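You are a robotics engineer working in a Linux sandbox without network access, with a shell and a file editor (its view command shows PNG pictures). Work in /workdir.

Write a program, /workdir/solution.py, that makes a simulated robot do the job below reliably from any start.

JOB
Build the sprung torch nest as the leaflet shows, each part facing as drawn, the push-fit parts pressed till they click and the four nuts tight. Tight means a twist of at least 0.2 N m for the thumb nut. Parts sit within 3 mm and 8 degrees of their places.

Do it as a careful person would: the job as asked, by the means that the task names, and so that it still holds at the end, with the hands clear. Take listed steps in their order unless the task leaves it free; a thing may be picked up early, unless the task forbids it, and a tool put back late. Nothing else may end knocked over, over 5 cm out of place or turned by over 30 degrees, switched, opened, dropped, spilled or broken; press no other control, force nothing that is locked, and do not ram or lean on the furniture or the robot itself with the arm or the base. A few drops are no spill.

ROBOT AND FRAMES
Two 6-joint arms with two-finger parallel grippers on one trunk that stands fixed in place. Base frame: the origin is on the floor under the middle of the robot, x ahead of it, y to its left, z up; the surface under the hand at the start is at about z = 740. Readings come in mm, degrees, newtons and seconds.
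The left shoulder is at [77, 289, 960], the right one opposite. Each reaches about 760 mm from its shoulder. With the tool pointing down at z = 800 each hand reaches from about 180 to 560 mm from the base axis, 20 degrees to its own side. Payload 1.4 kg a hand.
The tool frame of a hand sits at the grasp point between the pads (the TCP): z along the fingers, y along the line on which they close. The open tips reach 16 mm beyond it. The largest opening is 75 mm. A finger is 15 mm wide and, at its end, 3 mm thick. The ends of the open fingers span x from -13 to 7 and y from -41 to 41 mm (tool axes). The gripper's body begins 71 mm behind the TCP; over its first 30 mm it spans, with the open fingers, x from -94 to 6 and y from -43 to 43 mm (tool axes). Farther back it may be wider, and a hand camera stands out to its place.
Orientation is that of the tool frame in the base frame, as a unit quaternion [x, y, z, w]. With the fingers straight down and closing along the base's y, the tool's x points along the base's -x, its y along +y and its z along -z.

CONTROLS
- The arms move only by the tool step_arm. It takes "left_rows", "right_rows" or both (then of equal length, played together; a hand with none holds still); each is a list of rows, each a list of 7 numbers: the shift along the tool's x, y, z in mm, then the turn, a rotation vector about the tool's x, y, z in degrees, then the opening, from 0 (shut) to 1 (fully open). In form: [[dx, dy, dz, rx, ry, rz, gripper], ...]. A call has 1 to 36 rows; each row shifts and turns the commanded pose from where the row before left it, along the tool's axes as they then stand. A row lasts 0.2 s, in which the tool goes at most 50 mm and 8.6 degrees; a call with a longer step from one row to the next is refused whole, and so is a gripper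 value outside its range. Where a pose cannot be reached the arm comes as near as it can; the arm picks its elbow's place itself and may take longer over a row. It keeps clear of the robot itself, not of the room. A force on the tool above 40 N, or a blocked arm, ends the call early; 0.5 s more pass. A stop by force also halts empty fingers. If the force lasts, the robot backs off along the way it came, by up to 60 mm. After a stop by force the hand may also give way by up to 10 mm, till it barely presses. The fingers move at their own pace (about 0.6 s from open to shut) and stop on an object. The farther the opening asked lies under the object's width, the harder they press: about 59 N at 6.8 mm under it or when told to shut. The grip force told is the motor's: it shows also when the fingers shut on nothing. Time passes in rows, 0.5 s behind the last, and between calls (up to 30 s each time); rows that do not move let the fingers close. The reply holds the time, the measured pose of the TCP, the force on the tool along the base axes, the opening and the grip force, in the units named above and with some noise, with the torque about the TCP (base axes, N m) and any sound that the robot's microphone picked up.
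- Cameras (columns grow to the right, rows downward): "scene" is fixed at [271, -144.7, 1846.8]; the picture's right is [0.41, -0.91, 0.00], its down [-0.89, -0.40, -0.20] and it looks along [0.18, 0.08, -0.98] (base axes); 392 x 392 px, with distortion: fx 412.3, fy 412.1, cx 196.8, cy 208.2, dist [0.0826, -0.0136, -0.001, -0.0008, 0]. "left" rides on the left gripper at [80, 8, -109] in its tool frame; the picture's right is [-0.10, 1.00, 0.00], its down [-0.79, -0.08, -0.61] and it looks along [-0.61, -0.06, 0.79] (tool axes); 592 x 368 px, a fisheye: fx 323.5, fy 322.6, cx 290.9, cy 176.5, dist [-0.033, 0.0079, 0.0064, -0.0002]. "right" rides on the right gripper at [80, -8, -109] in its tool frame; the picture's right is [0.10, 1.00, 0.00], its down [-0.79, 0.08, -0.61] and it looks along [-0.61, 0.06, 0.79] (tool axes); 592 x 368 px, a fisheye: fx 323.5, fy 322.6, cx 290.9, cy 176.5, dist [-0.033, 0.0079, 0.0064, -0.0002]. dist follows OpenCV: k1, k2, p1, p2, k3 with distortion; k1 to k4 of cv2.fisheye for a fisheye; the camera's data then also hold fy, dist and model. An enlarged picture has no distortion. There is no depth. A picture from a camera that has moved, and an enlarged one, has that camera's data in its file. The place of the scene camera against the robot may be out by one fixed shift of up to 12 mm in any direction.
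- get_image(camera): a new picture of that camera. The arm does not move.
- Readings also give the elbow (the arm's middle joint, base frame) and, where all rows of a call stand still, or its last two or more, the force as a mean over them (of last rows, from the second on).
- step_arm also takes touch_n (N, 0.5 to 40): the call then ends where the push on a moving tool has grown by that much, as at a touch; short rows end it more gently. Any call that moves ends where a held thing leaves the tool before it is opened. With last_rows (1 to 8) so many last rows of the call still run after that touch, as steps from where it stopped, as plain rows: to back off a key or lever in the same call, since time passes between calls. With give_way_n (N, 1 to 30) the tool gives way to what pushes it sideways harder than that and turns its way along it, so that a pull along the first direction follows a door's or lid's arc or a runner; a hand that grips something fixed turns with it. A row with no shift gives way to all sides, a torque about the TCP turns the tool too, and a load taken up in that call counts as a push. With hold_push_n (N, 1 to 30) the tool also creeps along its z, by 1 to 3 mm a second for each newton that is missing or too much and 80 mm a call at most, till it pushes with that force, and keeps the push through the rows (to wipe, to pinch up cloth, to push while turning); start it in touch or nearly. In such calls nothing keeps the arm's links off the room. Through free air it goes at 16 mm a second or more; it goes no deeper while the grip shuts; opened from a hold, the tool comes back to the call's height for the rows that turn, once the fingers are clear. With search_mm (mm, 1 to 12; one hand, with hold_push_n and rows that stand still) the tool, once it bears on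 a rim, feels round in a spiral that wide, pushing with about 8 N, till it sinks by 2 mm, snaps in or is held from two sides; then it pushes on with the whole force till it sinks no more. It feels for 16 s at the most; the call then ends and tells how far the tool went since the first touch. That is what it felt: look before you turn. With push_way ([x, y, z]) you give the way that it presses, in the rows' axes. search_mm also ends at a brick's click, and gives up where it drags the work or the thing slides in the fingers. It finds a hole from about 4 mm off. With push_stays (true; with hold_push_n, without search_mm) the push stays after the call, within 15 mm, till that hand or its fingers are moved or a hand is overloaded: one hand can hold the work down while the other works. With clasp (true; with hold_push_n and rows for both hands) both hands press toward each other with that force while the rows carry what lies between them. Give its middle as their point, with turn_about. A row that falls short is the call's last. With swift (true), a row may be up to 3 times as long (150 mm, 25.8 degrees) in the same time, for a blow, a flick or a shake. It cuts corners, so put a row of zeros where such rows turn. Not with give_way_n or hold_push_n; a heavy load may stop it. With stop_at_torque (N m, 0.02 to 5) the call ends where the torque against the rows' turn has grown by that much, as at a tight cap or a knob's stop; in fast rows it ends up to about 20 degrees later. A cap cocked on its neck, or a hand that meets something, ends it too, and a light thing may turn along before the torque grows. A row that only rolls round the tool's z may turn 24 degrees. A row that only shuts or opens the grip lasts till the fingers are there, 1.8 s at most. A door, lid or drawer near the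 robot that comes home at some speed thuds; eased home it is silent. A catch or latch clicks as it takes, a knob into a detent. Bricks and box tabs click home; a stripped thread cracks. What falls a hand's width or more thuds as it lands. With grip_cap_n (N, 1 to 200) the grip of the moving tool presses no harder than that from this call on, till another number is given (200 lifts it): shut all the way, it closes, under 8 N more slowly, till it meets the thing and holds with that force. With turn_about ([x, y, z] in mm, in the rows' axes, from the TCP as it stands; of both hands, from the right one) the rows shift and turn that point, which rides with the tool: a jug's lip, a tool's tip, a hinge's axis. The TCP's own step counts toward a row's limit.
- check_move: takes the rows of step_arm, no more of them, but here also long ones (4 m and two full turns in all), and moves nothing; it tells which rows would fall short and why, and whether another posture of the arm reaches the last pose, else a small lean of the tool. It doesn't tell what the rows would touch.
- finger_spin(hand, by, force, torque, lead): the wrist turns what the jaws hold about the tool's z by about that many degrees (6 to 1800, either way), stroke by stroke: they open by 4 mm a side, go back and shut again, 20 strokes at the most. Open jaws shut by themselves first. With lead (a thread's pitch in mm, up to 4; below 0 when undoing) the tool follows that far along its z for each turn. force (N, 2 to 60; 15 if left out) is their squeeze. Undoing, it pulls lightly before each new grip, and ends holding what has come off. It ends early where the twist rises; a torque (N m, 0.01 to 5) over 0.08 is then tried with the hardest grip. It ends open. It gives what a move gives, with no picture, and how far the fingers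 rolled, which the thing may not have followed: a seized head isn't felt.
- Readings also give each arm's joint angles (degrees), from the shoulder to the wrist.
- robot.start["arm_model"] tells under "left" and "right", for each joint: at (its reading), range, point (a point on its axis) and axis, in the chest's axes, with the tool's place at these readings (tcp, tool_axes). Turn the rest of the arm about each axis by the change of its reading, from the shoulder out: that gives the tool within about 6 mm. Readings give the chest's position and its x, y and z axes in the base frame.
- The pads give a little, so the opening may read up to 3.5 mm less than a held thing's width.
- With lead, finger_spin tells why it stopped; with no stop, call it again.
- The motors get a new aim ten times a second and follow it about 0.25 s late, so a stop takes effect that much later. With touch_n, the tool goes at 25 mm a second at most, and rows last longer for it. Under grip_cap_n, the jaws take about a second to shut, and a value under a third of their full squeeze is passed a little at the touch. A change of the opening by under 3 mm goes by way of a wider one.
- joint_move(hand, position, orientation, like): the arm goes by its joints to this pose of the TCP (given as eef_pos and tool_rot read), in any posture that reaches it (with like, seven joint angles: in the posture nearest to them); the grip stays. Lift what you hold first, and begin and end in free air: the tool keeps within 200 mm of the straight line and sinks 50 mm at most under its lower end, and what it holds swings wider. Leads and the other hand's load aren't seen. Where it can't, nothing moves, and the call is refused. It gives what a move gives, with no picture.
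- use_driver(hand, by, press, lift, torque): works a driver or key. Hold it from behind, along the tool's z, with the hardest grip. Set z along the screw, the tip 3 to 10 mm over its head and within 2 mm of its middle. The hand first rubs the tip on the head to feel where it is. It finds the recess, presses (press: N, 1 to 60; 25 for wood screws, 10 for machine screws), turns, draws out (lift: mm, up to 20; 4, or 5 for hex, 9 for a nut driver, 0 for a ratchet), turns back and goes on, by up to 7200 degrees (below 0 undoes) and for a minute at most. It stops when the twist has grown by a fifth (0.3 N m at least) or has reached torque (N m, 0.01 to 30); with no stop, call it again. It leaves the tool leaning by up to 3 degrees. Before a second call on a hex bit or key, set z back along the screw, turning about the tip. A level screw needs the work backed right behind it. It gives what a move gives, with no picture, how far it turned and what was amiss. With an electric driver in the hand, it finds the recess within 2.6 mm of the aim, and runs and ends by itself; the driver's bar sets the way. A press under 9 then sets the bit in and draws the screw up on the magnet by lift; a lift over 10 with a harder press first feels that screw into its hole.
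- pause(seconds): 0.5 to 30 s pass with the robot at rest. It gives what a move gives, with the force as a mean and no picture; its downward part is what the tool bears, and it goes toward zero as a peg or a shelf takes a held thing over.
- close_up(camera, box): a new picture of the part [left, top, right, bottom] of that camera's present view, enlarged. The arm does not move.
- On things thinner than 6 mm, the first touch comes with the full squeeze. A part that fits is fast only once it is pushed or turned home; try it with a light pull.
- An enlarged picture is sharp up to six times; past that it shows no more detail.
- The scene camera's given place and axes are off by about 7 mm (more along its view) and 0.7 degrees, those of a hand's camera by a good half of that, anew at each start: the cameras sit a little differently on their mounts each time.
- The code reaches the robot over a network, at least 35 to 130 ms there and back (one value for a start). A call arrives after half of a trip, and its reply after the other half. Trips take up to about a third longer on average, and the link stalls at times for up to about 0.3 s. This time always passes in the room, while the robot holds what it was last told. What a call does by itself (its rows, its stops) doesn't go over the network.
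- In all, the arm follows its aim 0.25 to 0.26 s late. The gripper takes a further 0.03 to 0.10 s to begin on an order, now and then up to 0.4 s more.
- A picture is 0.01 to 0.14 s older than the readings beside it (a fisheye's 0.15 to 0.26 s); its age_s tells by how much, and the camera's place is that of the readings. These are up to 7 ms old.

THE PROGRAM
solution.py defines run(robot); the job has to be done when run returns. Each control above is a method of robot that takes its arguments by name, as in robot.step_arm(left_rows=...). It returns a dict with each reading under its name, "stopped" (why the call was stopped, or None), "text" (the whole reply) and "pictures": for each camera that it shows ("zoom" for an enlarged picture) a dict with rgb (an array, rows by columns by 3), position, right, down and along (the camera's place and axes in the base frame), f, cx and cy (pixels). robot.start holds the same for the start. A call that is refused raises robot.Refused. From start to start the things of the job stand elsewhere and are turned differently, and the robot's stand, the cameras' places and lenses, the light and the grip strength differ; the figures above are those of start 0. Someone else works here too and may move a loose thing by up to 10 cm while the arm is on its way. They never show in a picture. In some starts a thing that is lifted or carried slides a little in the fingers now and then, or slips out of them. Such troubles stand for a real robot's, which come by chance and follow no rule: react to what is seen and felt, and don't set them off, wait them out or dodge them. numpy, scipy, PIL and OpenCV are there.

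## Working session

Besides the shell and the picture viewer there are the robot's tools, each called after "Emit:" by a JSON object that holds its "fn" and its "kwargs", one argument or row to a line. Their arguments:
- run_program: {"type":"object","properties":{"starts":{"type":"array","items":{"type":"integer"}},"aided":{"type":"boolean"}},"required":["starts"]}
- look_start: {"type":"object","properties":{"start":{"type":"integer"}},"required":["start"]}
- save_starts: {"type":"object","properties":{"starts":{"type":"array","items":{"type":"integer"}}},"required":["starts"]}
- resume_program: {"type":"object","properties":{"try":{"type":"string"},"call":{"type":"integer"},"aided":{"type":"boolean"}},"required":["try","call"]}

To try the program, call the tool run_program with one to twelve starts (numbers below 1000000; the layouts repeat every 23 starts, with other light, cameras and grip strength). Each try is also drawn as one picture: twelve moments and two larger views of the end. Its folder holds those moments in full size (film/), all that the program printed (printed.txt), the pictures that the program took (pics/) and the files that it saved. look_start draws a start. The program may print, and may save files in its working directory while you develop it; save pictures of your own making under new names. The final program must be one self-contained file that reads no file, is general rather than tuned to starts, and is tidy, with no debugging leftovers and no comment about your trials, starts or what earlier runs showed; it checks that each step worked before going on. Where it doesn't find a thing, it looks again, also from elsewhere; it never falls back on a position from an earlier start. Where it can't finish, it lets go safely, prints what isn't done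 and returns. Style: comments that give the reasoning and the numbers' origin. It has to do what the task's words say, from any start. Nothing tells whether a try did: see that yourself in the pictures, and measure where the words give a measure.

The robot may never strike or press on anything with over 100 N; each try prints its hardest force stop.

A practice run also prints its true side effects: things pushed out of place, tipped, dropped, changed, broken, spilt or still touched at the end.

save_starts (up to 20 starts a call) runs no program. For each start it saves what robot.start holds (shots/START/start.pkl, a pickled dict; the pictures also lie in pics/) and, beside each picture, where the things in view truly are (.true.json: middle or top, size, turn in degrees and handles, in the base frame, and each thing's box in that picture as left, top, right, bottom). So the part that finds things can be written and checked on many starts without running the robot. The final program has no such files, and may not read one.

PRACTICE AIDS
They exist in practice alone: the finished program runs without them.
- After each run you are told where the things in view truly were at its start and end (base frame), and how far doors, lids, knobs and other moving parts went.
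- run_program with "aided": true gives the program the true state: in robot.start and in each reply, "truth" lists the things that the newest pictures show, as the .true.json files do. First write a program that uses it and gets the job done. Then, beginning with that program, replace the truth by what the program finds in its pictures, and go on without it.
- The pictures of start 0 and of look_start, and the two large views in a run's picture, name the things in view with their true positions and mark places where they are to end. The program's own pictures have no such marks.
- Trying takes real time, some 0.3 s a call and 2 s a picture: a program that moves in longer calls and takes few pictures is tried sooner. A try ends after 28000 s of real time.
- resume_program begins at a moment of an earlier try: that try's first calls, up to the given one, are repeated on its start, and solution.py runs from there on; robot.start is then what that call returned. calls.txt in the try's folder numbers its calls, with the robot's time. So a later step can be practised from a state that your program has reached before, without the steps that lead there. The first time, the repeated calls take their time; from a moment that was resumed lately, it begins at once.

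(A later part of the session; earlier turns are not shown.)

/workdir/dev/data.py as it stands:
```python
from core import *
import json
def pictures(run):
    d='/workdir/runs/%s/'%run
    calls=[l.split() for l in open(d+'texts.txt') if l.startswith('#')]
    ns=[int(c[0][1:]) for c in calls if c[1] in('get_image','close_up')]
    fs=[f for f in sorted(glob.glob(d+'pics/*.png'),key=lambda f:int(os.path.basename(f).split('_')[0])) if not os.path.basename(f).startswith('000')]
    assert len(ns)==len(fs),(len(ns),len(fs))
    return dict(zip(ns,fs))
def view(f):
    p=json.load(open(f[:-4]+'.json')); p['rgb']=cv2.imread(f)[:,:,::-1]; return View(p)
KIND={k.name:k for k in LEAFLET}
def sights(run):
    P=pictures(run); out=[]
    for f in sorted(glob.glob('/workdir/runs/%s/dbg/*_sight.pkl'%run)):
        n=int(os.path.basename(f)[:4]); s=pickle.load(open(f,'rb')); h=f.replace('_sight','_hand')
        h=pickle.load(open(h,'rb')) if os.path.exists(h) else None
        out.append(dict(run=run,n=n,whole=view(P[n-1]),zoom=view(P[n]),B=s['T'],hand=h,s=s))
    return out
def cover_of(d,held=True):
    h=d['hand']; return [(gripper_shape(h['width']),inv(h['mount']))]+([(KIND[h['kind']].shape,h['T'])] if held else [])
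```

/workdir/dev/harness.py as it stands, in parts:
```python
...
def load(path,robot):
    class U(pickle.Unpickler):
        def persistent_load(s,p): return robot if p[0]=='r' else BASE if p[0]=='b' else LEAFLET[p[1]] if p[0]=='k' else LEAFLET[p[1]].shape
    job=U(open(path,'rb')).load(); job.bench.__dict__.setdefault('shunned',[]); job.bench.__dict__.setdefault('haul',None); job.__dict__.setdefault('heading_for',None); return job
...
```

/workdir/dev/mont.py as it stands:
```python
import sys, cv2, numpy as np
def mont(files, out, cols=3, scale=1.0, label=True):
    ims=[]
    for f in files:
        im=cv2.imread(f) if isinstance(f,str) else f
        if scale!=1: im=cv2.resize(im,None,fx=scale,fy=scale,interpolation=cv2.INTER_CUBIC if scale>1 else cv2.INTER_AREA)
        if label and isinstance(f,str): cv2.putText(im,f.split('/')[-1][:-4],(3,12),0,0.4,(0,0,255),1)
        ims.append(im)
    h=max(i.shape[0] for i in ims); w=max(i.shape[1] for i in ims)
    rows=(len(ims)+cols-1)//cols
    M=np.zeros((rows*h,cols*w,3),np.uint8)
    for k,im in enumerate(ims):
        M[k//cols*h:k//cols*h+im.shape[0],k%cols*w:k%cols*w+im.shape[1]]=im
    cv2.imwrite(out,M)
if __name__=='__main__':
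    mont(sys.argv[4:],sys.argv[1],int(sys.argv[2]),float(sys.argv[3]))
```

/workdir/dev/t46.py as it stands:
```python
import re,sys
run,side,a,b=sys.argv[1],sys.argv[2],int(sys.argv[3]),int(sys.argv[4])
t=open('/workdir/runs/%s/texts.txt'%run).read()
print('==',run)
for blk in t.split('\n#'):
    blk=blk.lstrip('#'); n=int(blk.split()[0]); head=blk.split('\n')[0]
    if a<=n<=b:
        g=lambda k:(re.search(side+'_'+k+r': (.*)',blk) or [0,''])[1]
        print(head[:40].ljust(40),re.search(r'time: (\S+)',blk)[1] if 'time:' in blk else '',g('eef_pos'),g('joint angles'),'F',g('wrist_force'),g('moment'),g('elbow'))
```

```bash
cd /workdir/runs; for s in 63 107; do echo == $s; grep "leg\|Trouble\|SEATED\|aloft\|no trail\|seen\|END\|Error\|haul \|rake" 057_start$s/out.txt | cut -c1-170; done; for s in 56 57 58 66 68; do echo == $s; sed -n '/dropped/,$p' 057_start$s/out.txt | grep "dropped\|plate \|nest\|Trouble\|DONE\|END\|Error\|width\|seen" | grep -v stock | cut -c1-190; done
```

```text
== 63
[22 37s r45 c11] leg limit switch left [525. 250.] (552,10) h-30 t30 q[-32  59  54  34  -3   2] (520,251) h-10 t30 q[-7 37 95 15  0  6]
[25 55s r59 c16] leg limit switch left [525. 250.] (556,7) h-4 t30 q[-34  62  46  42 -16 -24] (520,251) h-10 t30 q[-7 37 95 15  0  6]
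[37 77s r75 c16] haul [-26.87  26.87   0.  ] right (644,-76) h-4 t45 q[25 72 32 39 21 18] 4.066330055269654
[69 129s r125 c22] rake thumb nut right [-86.93  23.29   0.  ] 5.655250267597324
[75 141s r137 c24] leg tube right last (422,-111) h-5 t70 q[ 41  29 127 -35  43  16] (762,-310) h-10 t70 q[ 2 73 36  5 12  1]
[97 202s r195 c28] leg limit switch left [300.  75.] (520,245) h80 t25 q[-12  51  65  61 -27 -89] (301,79) h-100 t25 q[-41  23 116  24  20  60]
[111 235s r221 c29] leg limit switch right last (295,70) h80 t45 q[ 51  37 107  -1 -19 -25] (623,-53) h-6 t45 q[28 69 36 39 24 22]
[123 261s r246 c30]   seen [-5.5 -0.1 21.  -0.1  0.7  0.1] clear 14.0 []
[125 271s r256 c30]   SEATED limit switch [-0.8 -1.6 -0.9 -0.5 -0.7 -0.6] ['snap']
[128 275s r259 c31] leg stop buffer left last (376,89) h-50 t40 q[-33  25 125 -12   9  17] (631,3) h-46 t40 q[-27  72  27  39  10  18]
[140 300s r281 c32]   seen [-1.2  1.8 13.7  0.8  0.7 -0.5] clear 1.7 []
[142 311s r291 c32]   SEATED stop buffer [-1.1 -0.2 -2.5  0.5  0.4 -0.5] ['snap']
[145 314s r295 c33] leg stop buffer left [325.  75.] (328,232) h-20 t10 q[-18  21 121  25  -1   6] (325,75) h-40 t10 q[-43  33 101  34  -2   0]
Trouble with the stop buffer: the stop buffer is not where it should be
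[178 379s r345 c41] leg stop buffer left [425. -50.] (387,288) h80 t45 q[ -20   34  106   47  -46 -100] (420,-44) h-50 t45 q[-45  41  98  -8   2   7]
Trouble with the stop buffer: the stop buffer is not where it should be
[212 455s r399 c50] leg stop buffer left [350.  75.] (388,296) h-10 t10 q[ -3  28 109  30  -1  10] (350,75) h-40 t10 q[-41  36  95  36  -2   3]
Trouble with the stop buffer: the stop buffer is not where it should be
[246 528s r448 c60] leg stop buffer left [350.  75.] (384,295) h10 t25 q[ -5  20 126   7  -8 -10] (347,77) h-40 t25 q[-41  27 114  11  -2   3]
Trouble with the stop buffer: the stop buffer is not where it should be
    leg = self.approach(thing, seat)
    self.eyes.survey_again(self.last_seen)
    if time.time()-core.STATE['t0']>core.STATE.get('wall',4500): raise TimeoutError('wall guard')
TimeoutError: wall guard
[272 590s r481 c61] END
== 107
[22 38s r42 c11] leg ring right [ 425. -300.] (660,-144) h-0 t45 q[16 70 41 31 11 12] (418,-296) h-30 t45 q[  9  28 124  -5  26  30]
[34 70s r67 c14] leg limit switch right last (516,-304) h-0 t25 q[ 0 45 80 35 -1  0] (550,-109) h20 t25 q[21 58 51 51  0  1]
[36 77s r72 c15] leg limit switch right last (533,-301) h-106 t25 q[  3  68  33  92  23 111] (550,-108) h-0 t25 q[22 59 49 54  9 21]
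[47 100s r92 c17]   seen [ 5.4 -0.1 18.2  0.6  0.2  0.2] clear 11.2 []
[49 110s r100 c17]   SEATED limit switch [ 0.7  0.9 -0.7  0.2  1.3  0.6] ['snap']
[52 114s r104 c17] leg stop buffer right last (336,-39) h40 t30 q[ 42  30 110  14   1   3] (551,-57) h30 t30 q[26 59 51 45 -3 -3]
[63 133s r122 c19]   seen [ 0.  -0.4 26.2 -0.5 -0.6 -0.2] clear 14.2 []
[65 143s r130 c19]   SEATED stop buffer [-0.3 -0.1 -0.4 -0.3  0.2 -0.1] ['snap']
[68 147s r135 c20] leg stop buffer left [375.   0.] (527,253) h80 t40 q[-16  54  64  63 -41 -97] (371,5) h-50 t40 q[-45  31 116 -10   3   4]
[82 177s r159 c21] leg stop buffer right last (367,2) h40 t25 q[43 40 90 30  1  3] (551,-160) h20 t25 q[15 54 58 48 -2 -4]
[94 199s r177 c22]   seen [-1.4  1.2 28.6 -0.1  0.5  0.1] clear 16.6 []
[98 203s r183 c23]   seen [-1.2  0.9 20.1 -0.2  0.4  0.2] clear 8.1 []
[100 214s r193 c23]   SEATED stop buffer [ 0.4 -0.5 -0.6 -0.6 -0.5  0.3] ['snap']
[103 217s r196 c23] END
== 56
[39 76s r71 c11] dropped 6.128550646537687e-05 [('nest base', [539.0, -57.0, 779.0], -89.0, 0), ('nest plate', [539.0, -56.0, 782.0], -88.0, 0)]
Trouble with the plate: test
[71 139s r115 c12] nest 0.45 [-1.4  0.7 -2.3 -0.2 -0.7  0.3]
[71 139s r137 c23] plate on nest [0.56 0.75 0.48 0.48 0.38 0.37 0.32 0.42 0.37 0.55 0.33 0.49]
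[71 139s r141 c27] leg plate right [300.   0.] (566,-2) h32 t38 q[34 50 45 44 10 -8] (305,-6) h130 t45 q[ 37  41  91  48 -46 -96]
[73 157s r149 c28] locate plate [0.14 0.15 0.15 0.13 0.15] [ 5.72 -8.65 -4.26] z 120.9 yaw 121 lean 11.7
Trouble with the plate: the plate is not where it should be
[105 222s r197 c29] nest 0.43 [ 0.9 -0.3 -2.6 -0.3 -0.6 -0.2]
[105 222s r207 c39] plate on nest [0.91 0.58 0.56 0.55 0.63 0.45 0.82 0.71 0.42 0.42 0.41 0.64]
[131 280s r257 c44] leg plate right last (584,13) h4 t36 q[33 65 26 54 14 23] (525,-57) h1 t35 q[31 45 71 31 16 23]
[133 286s r262 c45] locate plate [0.15 0.19 0.15 0.18 0.17] [16.25 -0.92 -7.  ] z 73.6 yaw -85 lean 4.2
Trouble with the plate: the plate is not where it should be
[164 346s r307 c46] nest 0.47 [ 0.5 -1.6 -0.  -0.4 -0.2 -0.1]
[164 346s r318 c56] plate on nest [0.67 0.84 0.47 0.47 0.42 0.4  0.57 0.41 0.58 0.39 0.58 0.68]
[190 406s r363 c64] leg plate left [300.   0.] (593,-23) h2 t53 q[-37  58  47  28 -29 -21] (300,2) h-100 t18 q[-49  36  95  36  15  53]
[193 418s r370 c65] locate plate [0.21 0.22 0.22 0.21 0.19] [-6.27  2.71  9.3 ] z 101.5 yaw 91 lean 36.3
Trouble with the plate: the plate is not where it should be
[225 483s r408 c66] nest 0.45 [-0.1  2.  -1.5 -0.1 -0.4  0.1]
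[225 483s r422 c80] plate on nest [0.63 0.55 0.5  0.61 0.39 0.63 0.55 0.37 0.56 0.59 0.58 0.35]
[225 483s r427 c85] leg plate right last (528,-55) h1 t24 q[29 54 54 47 10 24] (527,-57) h1 t25 q[29 52 54 49 10 24]
[227 505s r435 c85] locate plate [0.66 0.33 0.28 0.32 0.22] [-0.59 -0.45  0.58] z 31.2 yaw -90 lean 0.3
[231 511s r439 c85] in hand plate 0.65 [ 1.2  0.6 -0.3 -0.  -0.  -0. ]
[233 514s r441 c85]   width 32.9 (np.float64(33.4), np.float64(33.4))
[238 519s r446 c86] in hand plate 0.69 [-0.1  0.4 -1.4 -0.3  0.1 -0.1]
[238 519s r447 c87]   seen [-0.1 -0.7 33.5 -1.   0.   0.4] clear 3.2 []
[238 519s r447 c87] DONE
[238 519s r447 c87] END
== 57
[41 78s r76 c11] dropped 21.6420996925989 [('nest base', [551.0, -52.0, 779.0], -97.0, 0), ('nest plate', [561.0, -41.0, 805.0], -97.0, 19)]
Trouble with the plate: test
[71 137s r121 c12] nest 0.54 [-0.7  0.6 -1.3  0.2 -0.2  0.1]
[71 137s r146 c23] plate on nest [0.87 0.65 1.   0.59 0.92 0.4  0.53 0.35 0.35 0.62 0.73 0.43]
[97 197s r197 c28] leg plate right last (603,-56) h-7 t37 q[28 63 29 57 21 28] (543,-50) h-7 t35 q[31 51 60 40 19 32]
[99 203s r203 c30] locate plate [0.16 0.17 0.14 0.11 0.12] [14.17  0.03  4.16] z 83.8 yaw -96 lean 7.2
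Trouble with the plate: the plate is not where it should be
[129 262s r252 c30] nest 0.52 [-0.2  0.2 -1.3  0.1 -0.4  0. ]
[129 262s r261 c39] plate on nest [0.63 0.61 0.47 0.45 0.73 0.59 0.65 0.52 0.37 0.57 0.48 0.63]
[155 319s r311 c45] leg plate right [300. 100.] (610,-121) h0 t27 q[18 65 27 61  6 16] (298,91) h80 t53 q[ 52  38 113 -21 -23 -18]
[157 326s r315 c45] locate plate [0.15 0.2  0.14 0.21 0.14] [ 17.66 -20.19   8.76] z 69.0 yaw 91 lean 34.2
Trouble with the plate: no hand can bring the plate to its place
Trouble with the plate: no hand can bring the plate to its place
Trouble with the plate: no hand can bring the plate to its place
Trouble with the plate: no hand can bring the plate to its place
Trouble with the plate: no hand can bring the plate to its place
Trouble with the plate: no hand can bring the plate to its place
Trouble with the plate: no hand can bring the plate to its place
Trouble with the plate: no hand can bring the plate to its place
    raise Trouble(f"many tries did not fit the {kind.name}")
core.Trouble: many tries did not fit the plate
[173 355s r332 c49] END
== 58
[48 80s r83 c11] dropped 55.2060372713873 [('nest base', [509.0, -42.0, 779.0], -97.0, 0), ('nest plate', [617.0, -26.0, 762.0], -125.0, 8)]
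Trouble with the plate: test
[79 137s r128 c12] nest 0.78 [ 0.2  1.2 -0.5 -0.1 -0.  -0.1]
[79 137s r154 c23] plate on nest [0.82 0.7  0.55 0.45 0.63 0.81 0.81 0.77 0.65 0.42 0.39 0.63]
[105 195s r204 c29] leg plate right [ 325. -175.] (561,-109) h-7 t30 q[23 50 48 58 16 28] (323,-172) h-60 t25 q[ 31  25 115  42  24  93]
[107 202s r214 c30] locate plate [0.14 0.13 0.13 0.15 0.15] [26.76 -6.55  6.09] z 103.0 yaw 89 lean 9.4
Trouble with the plate: the plate is not where it should be
[139 263s r263 c31] nest 0.79 [-0.3 -0.9 -0.4 -0.2 -0.1  0.1]
[139 263s r267 c36] leg plate left last (615,-19) h-35 t38 q[-28  76  21  45   9   4] (503,-39) h-7 t45 q[-42  47  71  22 -22 -26]
[142 276s r277 c36] locate plate [0.63 0.64 0.44 0.32 0.29] [-0.72 -3.49 -1.08] z 11.0 yaw -125 lean 8.2
[146 281s r282 c36] in hand plate 0.58 [ 0.1  0.4 -0.   0.1 -0.  -0. ]
[148 283s r285 c36]   width 32.5 (np.float64(33.4), np.float64(33.4))
[155 302s r299 c36] in hand plate 0.63 [ 0.  -0.4 -0.5 -0.1 -0.   0.3]
[155 302s r300 c37]   seen [-0.3 -2.8 44.  -0.1  0.1 -0.2] clear 13.7 []
[155 302s r300 c37] DONE
[155 302s r300 c37] END
== 66
[36 68s r70 c11] dropped 86.53360817448811 [('nest base', [550.0, -55.0, 779.0], -90.0, 0), ('nest plate', [618.0, 25.0, 764.0], -93.0, 15)]
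Trouble with the plate: test
[67 130s r115 c12] nest 0.78 [ 2.4  0.8 -0.8 -0.1 -0.1 -0. ]
[67 130s r131 c24] plate on nest [0.95 0.82 0.76 0.64 0.57 0.88 0.61 0.44 0.41 0.48 0.38 0.39]
[67 130s r141 c28] leg plate right last (596,-60) h12 t36 q[24 55 44 42  1 13] (531,-61) h-0 t30 q[29 50 59 42 14 27]
[69 150s r152 c29] locate plate [0.18 0.17 0.13 0.18 0.17] [14.98 -1.09 -3.47] z 78.8 yaw -77 lean 13.6
Trouble with the plate: the plate is not where it should be
[101 213s r198 c30] nest 0.77 [ 0.3 -0.5 -1.4 -0.2 -0.2 -0.1]
[101 213s r213 c43] plate on nest [0.85 0.67 0.6  0.56 0.7  0.57 0.51 0.4  0.38 0.37 0.5  0.58]
[101 213s r217 c48] leg plate right last (613,-30) h-11 t40 q[28 59 32 48 15 39] (529,-62) h-0 t35 q[30 46 67 33 17 26]
[103 234s r228 c48] locate plate [0.17 0.21 0.21 0.18 0.18] [-12.85 -14.33 -12.09] z 100.0 yaw -106 lean 11.5
Trouble with the plate: the plate is not where it should be
[133 293s r277 c49] nest 0.79 [ 0.4 -0.6 -1.4 -0.3 -0.2  0.1]
[133 293s r291 c63] plate on nest [0.73 0.45 0.41 0.42 0.39 0.55 0.5  0.35 0.35 0.33 0.45 0.53]
[133 293s r295 c67] leg plate right last (596,15) h16 t56 q[31 50 63  9  7 16] (530,-62) h-0 t30 q[29 50 59 42 14 27]
[135 315s r307 c68] locate plate [0.22 0.2  0.21 0.22 0.2 ] [  4.54 -16.15   4.21] z 98.1 yaw -73 lean 23.1
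Trouble with the plate: the plate is not where it should be
[166 377s r350 c69] nest 0.79 [-0.4 -0.4 -1.4 -0.4 -0.2 -0. ]
[166 377s r363 c82] plate on nest [0.48 0.54 0.39 0.4  0.61 0.57 0.7  0.8  0.38 0.37 0.68 0.37]
Trouble with the plate: no hand can bring the plate to its place
Trouble with the plate: no hand can bring the plate to its place
Trouble with the plate: no hand can bring the plate to its place
Trouble with the plate: no hand can bring the plate to its place
Trouble with the plate: no hand can bring the plate to its place
Trouble with the plate: no hand can bring the plate to its place
    raise Trouble(f"many tries did not fit the {kind.name}")
core.Trouble: many tries did not fit the plate
[178 422s r396 c96] END
== 68
[43 77s r77 c11] dropped 124.80183805174443 [('nest base', [550.0, -55.0, 779.0], -90.0, 0), ('nest plate', [625.0, 41.0, 764.0], -98.0, 12)]
Trouble with the plate: test
[74 137s r122 c12] nest 0.78 [ 2.1  0.2 -0.3 -0.2 -0.1  0. ]
[74 137s r152 c26] plate on nest [0.78 0.85 0.46 0.45 0.59 0.68 0.35 0.34 0.34 0.34 0.34 0.56]
[100 198s r204 c31] leg plate right last (629,-119) h-7 t33 q[18 59 42 44  5 24] (545,-60) h-0 t35 q[30 48 65 35 16 23]
[102 205s r211 c32] locate plate [0.18 0.16 0.16 0.2  0.16] [ 26.34 -12.69   2.91] z 60.2 yaw -98 lean 9.8
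Trouble with the plate: the plate is not where it should be
[132 262s r258 c33] nest 0.79 [ 0.2  0.6  0.2 -0.1 -0.2 -0. ]
[158 310s r305 c39] leg plate left [300. -50.] (623,38) h-9 t38 q[-27  69  34  41 -12 -18] (296,-42) h-60 t50 q[-54  33 124 -25   2   1]
[161 320s r312 c39] locate plate [0.55 0.55 0.45 0.23 0.21] [ 0.07 -1.32 -0.18] z 13.9 yaw -99 lean 12.0
[165 326s r316 c39] in hand plate 0.57 [-0.2  0.7  0.5 -0.1 -0.1 -0.1]
[167 329s r320 c39]   width 32.8 (np.float64(33.4), np.float64(33.4))
[171 342s r332 c40] in hand plate 0.67 [ 0.   2.8 -1.6 -1.1 -0.4  0.8]
[174 345s r335 c40] leg plate right last (298,-49) h-60 t25 q[ 52  37  94  59  23 112] (548,-60) h-0 t25 q[28 57 46 55 11 24]
[177 357s r342 c40] locate plate [0.74 0.43 0.32 0.33 0.24] [-0.88  1.85  0.64] z 0.6 yaw -151 lean 0.6
[181 362s r346 c40] in hand plate 0.76 [-0.7  0.5  0.1 -0.5 -0.3 -0.1]
[183 365s r348 c40]   width 32.9 (np.float64(33.4), np.float64(33.4))
[189 376s r358 c40] in hand plate 0.68 [ 0.   0.4 -0.9 -0.5 -0.2 -0.2]
[189 376s r358 c41]   seen [ 2.1  2.7 40.5 -0.7  0.3  0.1] clear 10.2 []
[189 376s r358 c41] DONE
[189 376s r358 c41] END
```

```bash
cd /workdir/dev; sed -n '/^\[142 /,/^\[178 /p' ../runs/057_start63/out.txt | cut -c1-200 | head -12; python3 t46.py 057_start63 left 95 112 | grep step; python3 t46.py 057_start63 left 128 150 | grep step; ls ../runs/057_start63/dbg | grep "014.*jpg"; python3 - <<'E'
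from data import *
P=pictures('057_start63'); print({n:os.path.basename(f) for n,f in P.items() if 20<n<156})
from harness import *
job=load('/workdir/runs/057_start63/ck_0128_limit_switch.pkl',None)
print([(t.kind.name,t.T[:2,3]) for t in job.bench.things])
E
```

```text
[142 311s r291 c32]   heard: snap
[142 311s r291 c32]   SEATED stop buffer [-1.1 -0.2 -2.5  0.5  0.4 -0.5] ['snap']
[145 314s r295 c33] leg stop buffer left [325.  75.] (328,232) h-20 t10 q[-18  21 121  25  -1   6] (325,75) h-40 t10 q[-43  33 101  34  -2   0]
[147 322s r299 c33] locate stop buffer [0. 0. 0. 0. 0.] [ 0.  0. -0.] z -0.0 yaw 0 lean 0.0
Trouble with the stop buffer: the stop buffer is not where it should be
[178 379s r338 c34] nest 0.77 [-1.   0.1  0.6 -0.3  0.1  0.1]
95 step_arm {'right_rows': 1}            194.7 [298.0, 269.0, 989.4] [8.6, -7.3, 0.0, 108.4, 68.3, 92.9, 4.7] F [0.2, -0.1, 0.9] [0.03, 0.04, 0.01] [46.5, 299.2, 1223.1]
96 step_arm {'right_rows': 32}           201.8 [298.0, 269.0, 989.4] [8.6, -7.3, 0.0, 108.4, 68.3, 92.9, 4.7] F [-0.3, 0.4, 0.7] [-0.02, 0.01, -0.01] [46.5, 299.2, 1223.1]
98 step_arm {'right_rows': 17}           209.2 [298.0, 269.0, 989.4] [8.6, -7.3, 0.0, 108.4, 68.3, 92.9, 4.7] F [0.5, 0.6, 0.3] [-0.02, 0.0, 0.02] [46.5, 299.2, 1223.1]
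99 step_arm {'left_rows': 21}            214.1 [513.6, 228.1, 795.4] [13.5, 48.7, 0.0, 77.6, 52.1, 116.9, 89.7] F [-4.9, 1.3, 0.6] [-0.02, -0.05, 0.02] [269.8, 246.2, 1132.7]
101 step_arm {'left_rows': 5}            216.0 [516.1, 233.1, 786.0] [12.8, 49.5, 0.0, 78.5, 50.0, 116.7, 90.1] F [-2.9, 0.8, -0.1] [0.01, -0.03, -0.01] [274.7, 251.4, 1133.4]
102 step_arm {'left_rows': 9}            218.4 [515.2, 241.8, 770.8] [11.7, 50.9, 0.0, 79.7, 47.5, 116.7, 89.1] F [-0.8, -0.4, 0.5] [0.02, 0.01, -0.01] [277.3, 256.2, 1126.9]
105 step_arm {'left_rows': 1}            220.8 [516.0, 241.2, 771.6] [11.8, 50.9, 0.0, 79.4, 47.7, 116.7, 89.1] F [-3.9, 1.3, -0.5] [0.0, -0.02, 0.02] [277.3, 256.2, 1126.9]
106 step_arm {'left_rows': 36}           228.7 [316.0, 73.9, 831.4] [39.1, 16.3, 0.0, 121.2, 27.0, 73.8, -49.9] F [3.2, -2.4, -0.6] [0.09, -0.01, 0.09] [132.1, 241.6, 1213.2]
107 step_arm {'left_rows': 9}            231.2 [301.1, 63.8, 783.4] [41.2, 21.4, 0.0, 128.7, 13.9, 70.6, -60.1] F [-1.3, 2.1, -0.7] [0.01, -0.02, 0.02] [149.3, 221.8, 1205.9]
109 step_arm {'left_rows': 6}            233.2 [296.9, 66.0, 770.4] [41.5, 23.4, 0.0, 129.6, 11.7, 71.0, -59.9] F [0.0, 2.2, 12.3] [0.1, 0.13, -0.01] [152.0, 216.8, 1202.0]
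110 step_arm {'left_rows': 1}            234.1 [297.5, 65.9, 771.7] [41.4, 23.1, 0.0, 129.6, 11.9, 70.9, -59.9] F [-1.4, 1.2, 2.0] [0.03, -0.04, -0.02] [154.9, 217.5, 1201.5]
111 step_arm {'left_rows': 1}            235.4 [297.8, 66.0, 771.7] [41.4, 23.2, 0.0, 129.6, 11.8, 70.9, -59.9] F [-1.0, 1.3, 0.9] [0.02, 0.01, -0.01] [154.9, 217.5, 1201.5]
112 step_arm {'left_rows': 25}           241.1 [299.4, 266.4, 991.4] [9.0, -7.3, 0.0, 107.9, 68.3, 92.9, 5.0] F [1.2, 0.4, 1.5] [-0.03, 0.02, -0.06] [48.2, 305.2, 1221.6]
128 step_arm {'right_rows': 6}           275.1 [299.1, 266.6, 990.9] [9.0, -7.3, 0.0, 108.0, 68.2, 92.9, 5.0] F [-0.1, -0.4, 1.0] [0.01, 0.0, -0.01] [48.2, 305.2, 1221.6]
129 step_arm {'right_rows': 19}          279.8 [299.1, 266.6, 990.9] [9.0, -7.3, 0.0, 108.0, 68.2, 92.9, 5.0] F [0.2, 0.1, 0.4] [-0.01, 0.05, -0.01] [48.2, 305.2, 1221.6]
130 step_arm {'left_rows': 21}           284.7 [368.4, 86.9, 800.1] [32.4, 17.4, 0.0, 140.2, -18.9, 80.4, -17.4] F [-0.3, 0.1, -0.1] [0.06, 0.0, -0.01] [146.3, 248.2, 1214.0]
132 step_arm {'left_rows': 5}            286.5 [370.0, 84.9, 785.0] [32.5, 21.1, 0.0, 140.4, -22.9, 80.3, -17.4] F [1.0, -0.3, -1.9] [0.0, -0.02, 0.03] [156.4, 236.3, 1206.7]
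133 step_arm {'left_rows': 8}            288.7 [374.8, 79.0, 772.5] [32.8, 25.0, 0.0, 139.0, -25.5, 80.3, -17.3] F [-0.5, 0.5, -1.1] [0.02, -0.04, 0.01] [169.3, 229.9, 1200.6]
136 step_arm {'left_rows': 1}            291.1 [374.8, 78.6, 772.5] [32.8, 25.0, 0.0, 139.0, -25.5, 80.3, -17.2] F [-1.0, 0.9, 0.2] [0.02, 0.03, -0.02] [169.3, 229.9, 1200.6]
137 step_arm {'left_rows': 34}           298.7 [628.5, -10.5, 808.1] [27.1, 71.5, 0.0, 38.4, 28.9, 79.1, -18.6] F [7.0, -3.0, -1.3] [-0.07, -0.06, -0.01] [300.8, 178.0, 1044.3]
141 step_arm {'left_rows': 36}           308.9 [631.2, -14.7, 805.6] [27.1, 72.1, 0.0, 38.5, 27.2, 78.1, -18.5] F [3.1, -1.5, 2.8] [0.03, -0.01, 0.05] [302.3, 178.7, 1040.3]
142 step_arm {'left_rows': 6}            310.9 [628.7, -12.6, 791.8] [27.2, 72.7, 0.0, 40.0, 25.8, 79.1, -18.6] F [-5.1, 2.1, 3.4] [0.13, -0.02, 0.08] [302.0, 176.2, 1037.2]
143 step_arm {'left_rows': 1}            311.7 [628.9, -13.4, 793.3] [27.3, 72.3, 0.0, 40.7, 25.3, 79.2, -18.6] F [-10.5, 5.0, -0.3] [0.05, -0.12, -0.02] [303.7, 177.6, 1041.5]
144 step_arm {'left_rows': 1}            312.7 [629.6, -13.8, 793.1] [27.3, 72.4, 0.0, 40.6, 25.0, 79.1, -18.6] F [7.1, -3.4, -1.0] [0.01, 0.01, -0.01] [303.7, 177.6, 1041.5]
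145 step_arm {'left_rows': 5}            314.3 [629.3, -14.2, 807.1] [27.3, 71.0, 0.0, 40.3, 26.6, 79.1, -18.6] F [4.6, -1.6, -0.7] [0.03, -0.01, 0.02] [301.8, 175.7, 1043.1]
146 step_arm {'left_rows': 28}           321.8 [324.3, 226.6, 797.0] [17.3, 13.3, 0.0, 134.7, 18.7, 91.3, -6.3] F [2.5, -1.8, -0.2] [0.0, 0.0, 0.02] [136.8, 275.7, 1216.4]
148 step_arm {'left_rows': 1}            323.0 [324.4, 226.8, 797.1] [17.3, 13.3, 0.0, 134.7, 18.7, 91.3, -6.3] F [3.5, -1.0, -2.1] [0.04, 0.03, 0.01] [136.8, 275.7, 1216.4]
149 step_arm {'left_rows': 14}           326.4 [296.3, 264.3, 988.8] [9.7, -7.6, 0.0, 108.8, 68.1, 93.0, 5.6] F [-1.3, 0.7, -1.6] [-0.03, 0.02, -0.01] [42.8, 302.6, 1223.6]
150 step_arm {'left_rows': 11}           329.3 [273.3, 229.8, 827.2] [15.6, 16.3, 0.0, 124.7, 45.7, 89.4, 11.2] F [0.1, -0.2, -0.7] [-0.04, -0.03, -0.01] [152.1, 276.9, 1212.8]
0140_hand.jpg
0140_sight.jpg
0140_sightz.jpg
0147_locate.jpg
{22: '028_right.png', 25: '032_zoom.png', 27: '035_zoom.png', 31: '040_zoom.png', 34: '044_zoom.png', 41: '053_right.png', 42: '054_zoom.png', 45: '057_right.png', 46: '058_zoom.png', 66: '083_right.png', 67: '084_zoom.png', 69: '087_zoom.png', 72: '090_zoom.png', 74: '093_zoom.png', 75: '094_zoom.png', 77: '097_zoom.png', 81: '101_zoom.png', 85: '106_zoom.png', 92: '115_zoom.png', 97: '121_zoom.png', 100: '125_zoom.png', 104: '129_zoom.png', 108: '134_zoom.png', 114: '141_zoom.png', 118: '145_zoom.png', 122: '150_right.png', 123: '151_zoom.png', 131: '160_zoom.png', 135: '165_zoom.png', 139: '169_left.png', 140: '170_zoom.png', 147: '178_zoom.png', 151: '183_left.png', 153: '185_left.png'}
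[('plate', array([645.25, 215.72])), ('tube', array([501.08,  -0.18])), ('ring', array([ 644., -336.])), ('sensor', array([452., 112.])), ('limit switch', array([0., 0.])), ('stop buffer', array([380.,  84.])), ('stop buffer', array([328., 232.])), ('red spring', array([480., 312.])), ('red spring', array([316., 172.])), ('blue spring', array([508., -80.])), ('blue spring', array([464., 204.])), ('thumb nut', array([ 508., -284.])), ('thumb nut', array([ 464., -220.])), ('thumb nut', array([348., -60.])), ('thumb nut', array([ 689.89, -291.25])), ('guide bush', array([ 400., -244.])), ('guide bush', array([428.,  44.])), ('guide bush', array([ 536., -148.])), ('guide bush', array([ 376., -328.]))]
```

View /workdir/runs/057_start63/film.png

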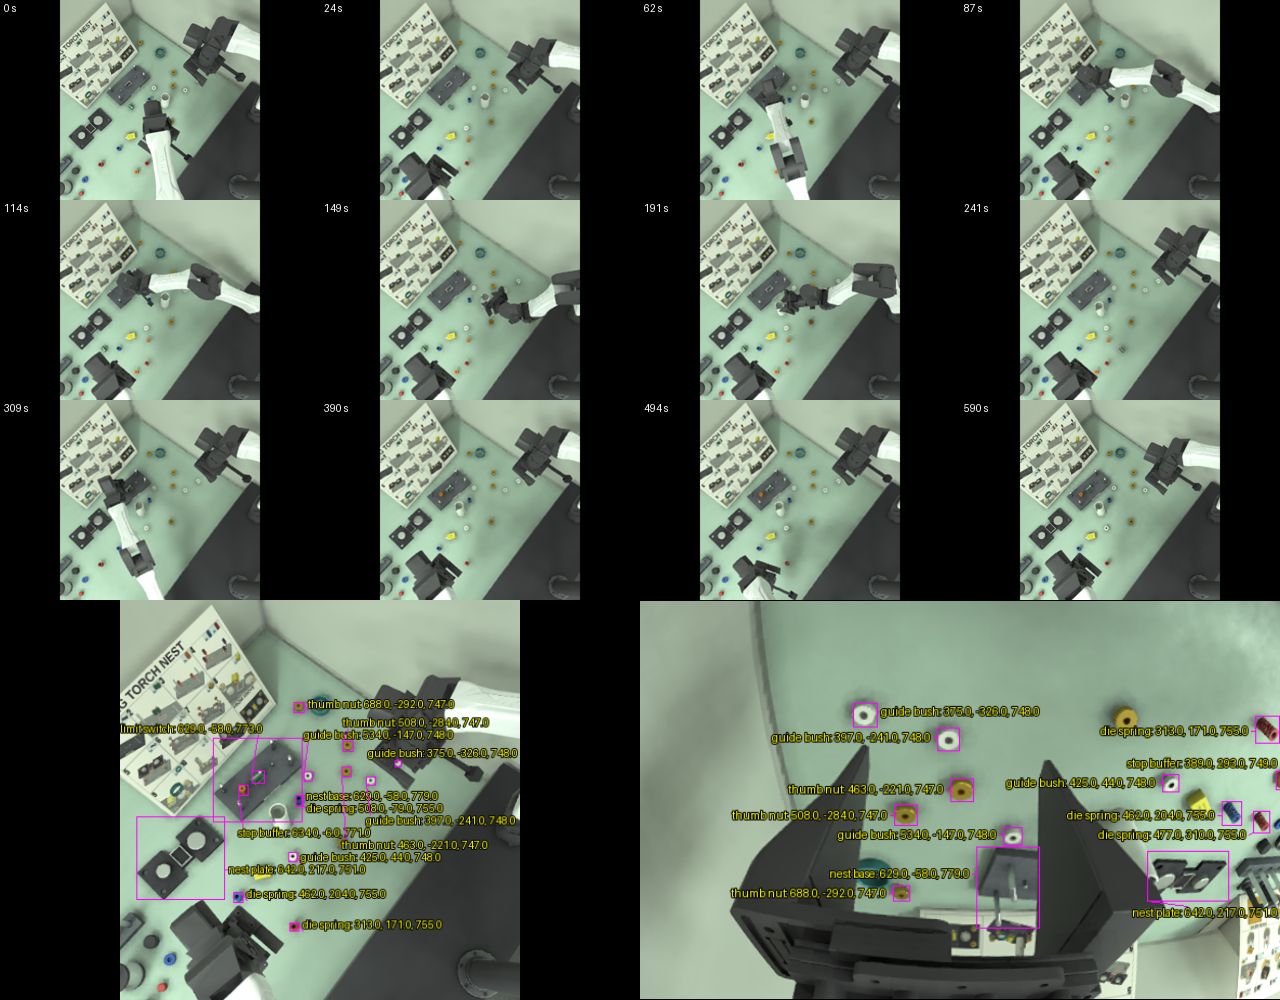

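```bash
cd /workdir; R=runs/057_start63; ls $R/dbg | grep "locate.jpg" | tail -5; python3 dev/mont.py v/a.png 3 1 $R/dbg/0147_locate.jpg $R/pics/183_left.png $R/pics/185_left.png $(ls $R/dbg/*locate.jpg | tail -3); python3 dev/mont.py v/b.png 4 1.2 $R/film/*.png; cd dev; python3 - <<'E'
from data import *
d=pickle.load(open('/workdir/runs/057_start63/dbg/0147_locate.pkl','rb')); print(d)
E
grep -n -A3 "^#14[6-9]\|^#150" ../runs/057_start63/texts.txt | head -30; grep -n "heard" ../runs/057_start63/texts.txt
```

```text
0131_locate.jpg
0147_locate.jpg
0181_locate.jpg
0215_locate.jpg
0249_locate.jpg
{'kind': 'stop buffer', 'C': array([[  0.43,   0.6 ,   0.68, 237.  ],
       [  0.9 ,  -0.3 ,  -0.31, 277.63],
       [  0.02,   0.74,  -0.67, 890.71],
       [  0.  ,   0.  ,   0.  ,   1.  ]]), 'prior': array([[  0.43,   0.9 ,   0.02,  -5.41],
       [  0.6 ,  -0.3 ,   0.74, -44.16],
       [  0.68,  -0.31,  -0.67, 176.34],
       [  0.  ,   0.  ,   0.  ,   1.  ]]), 'T': array([[  0.43,   0.9 ,   0.02,  -5.41],
       [  0.6 ,  -0.3 ,   0.74, -44.16],
       [  0.68,  -0.31,  -0.67, 176.34],
       [  0.  ,   0.  ,   0.  ,   1.  ]]), 'width': 43.8, 'mount': array([[  -0.1 ,   -0.79,   -0.61,   77.21],
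       [   1.  ,   -0.08,   -0.06,   10.62],
       [  -0.  ,   -0.61,    0.79, -108.72],
       [   0.  ,    0.  ,    0.  ,    1.  ]])}
2324:#146 step_arm {'left_rows': 28}
2325-time: 321.8
2326-left_eef_pos: [324.3, 226.6, 797.0]
2327-left_tool_rot: [0.202, 0.972, 0.0, 0.117]
--
2345:#147 close_up {'camera': 'left', 'box': [217, 46, 345, 174]}
2346-4.24 times; it has an f, cx and cy of its own
2347:#148 step_arm {'left_rows': 1}
2348-time: 323.0
2349-left_eef_pos: [324.4, 226.8, 797.1]
2350-left_tool_rot: [0.202, 0.972, 0.0, 0.117]
--
2368:#149 step_arm {'left_rows': 14}
2369-time: 326.4
2370-left_eef_pos: [296.3, 264.3, 988.8]
2371-left_tool_rot: [0.033, 0.995, 0.013, 0.096]
--
2389:#150 step_arm {'left_rows': 11}
2390-time: 329.3
2391-left_eef_pos: [273.3, 229.8, 827.2]
2392-left_tool_rot: [0.037, 0.998, 0.008, -0.058]
1970:heard: snap
2258:heard: snap
```

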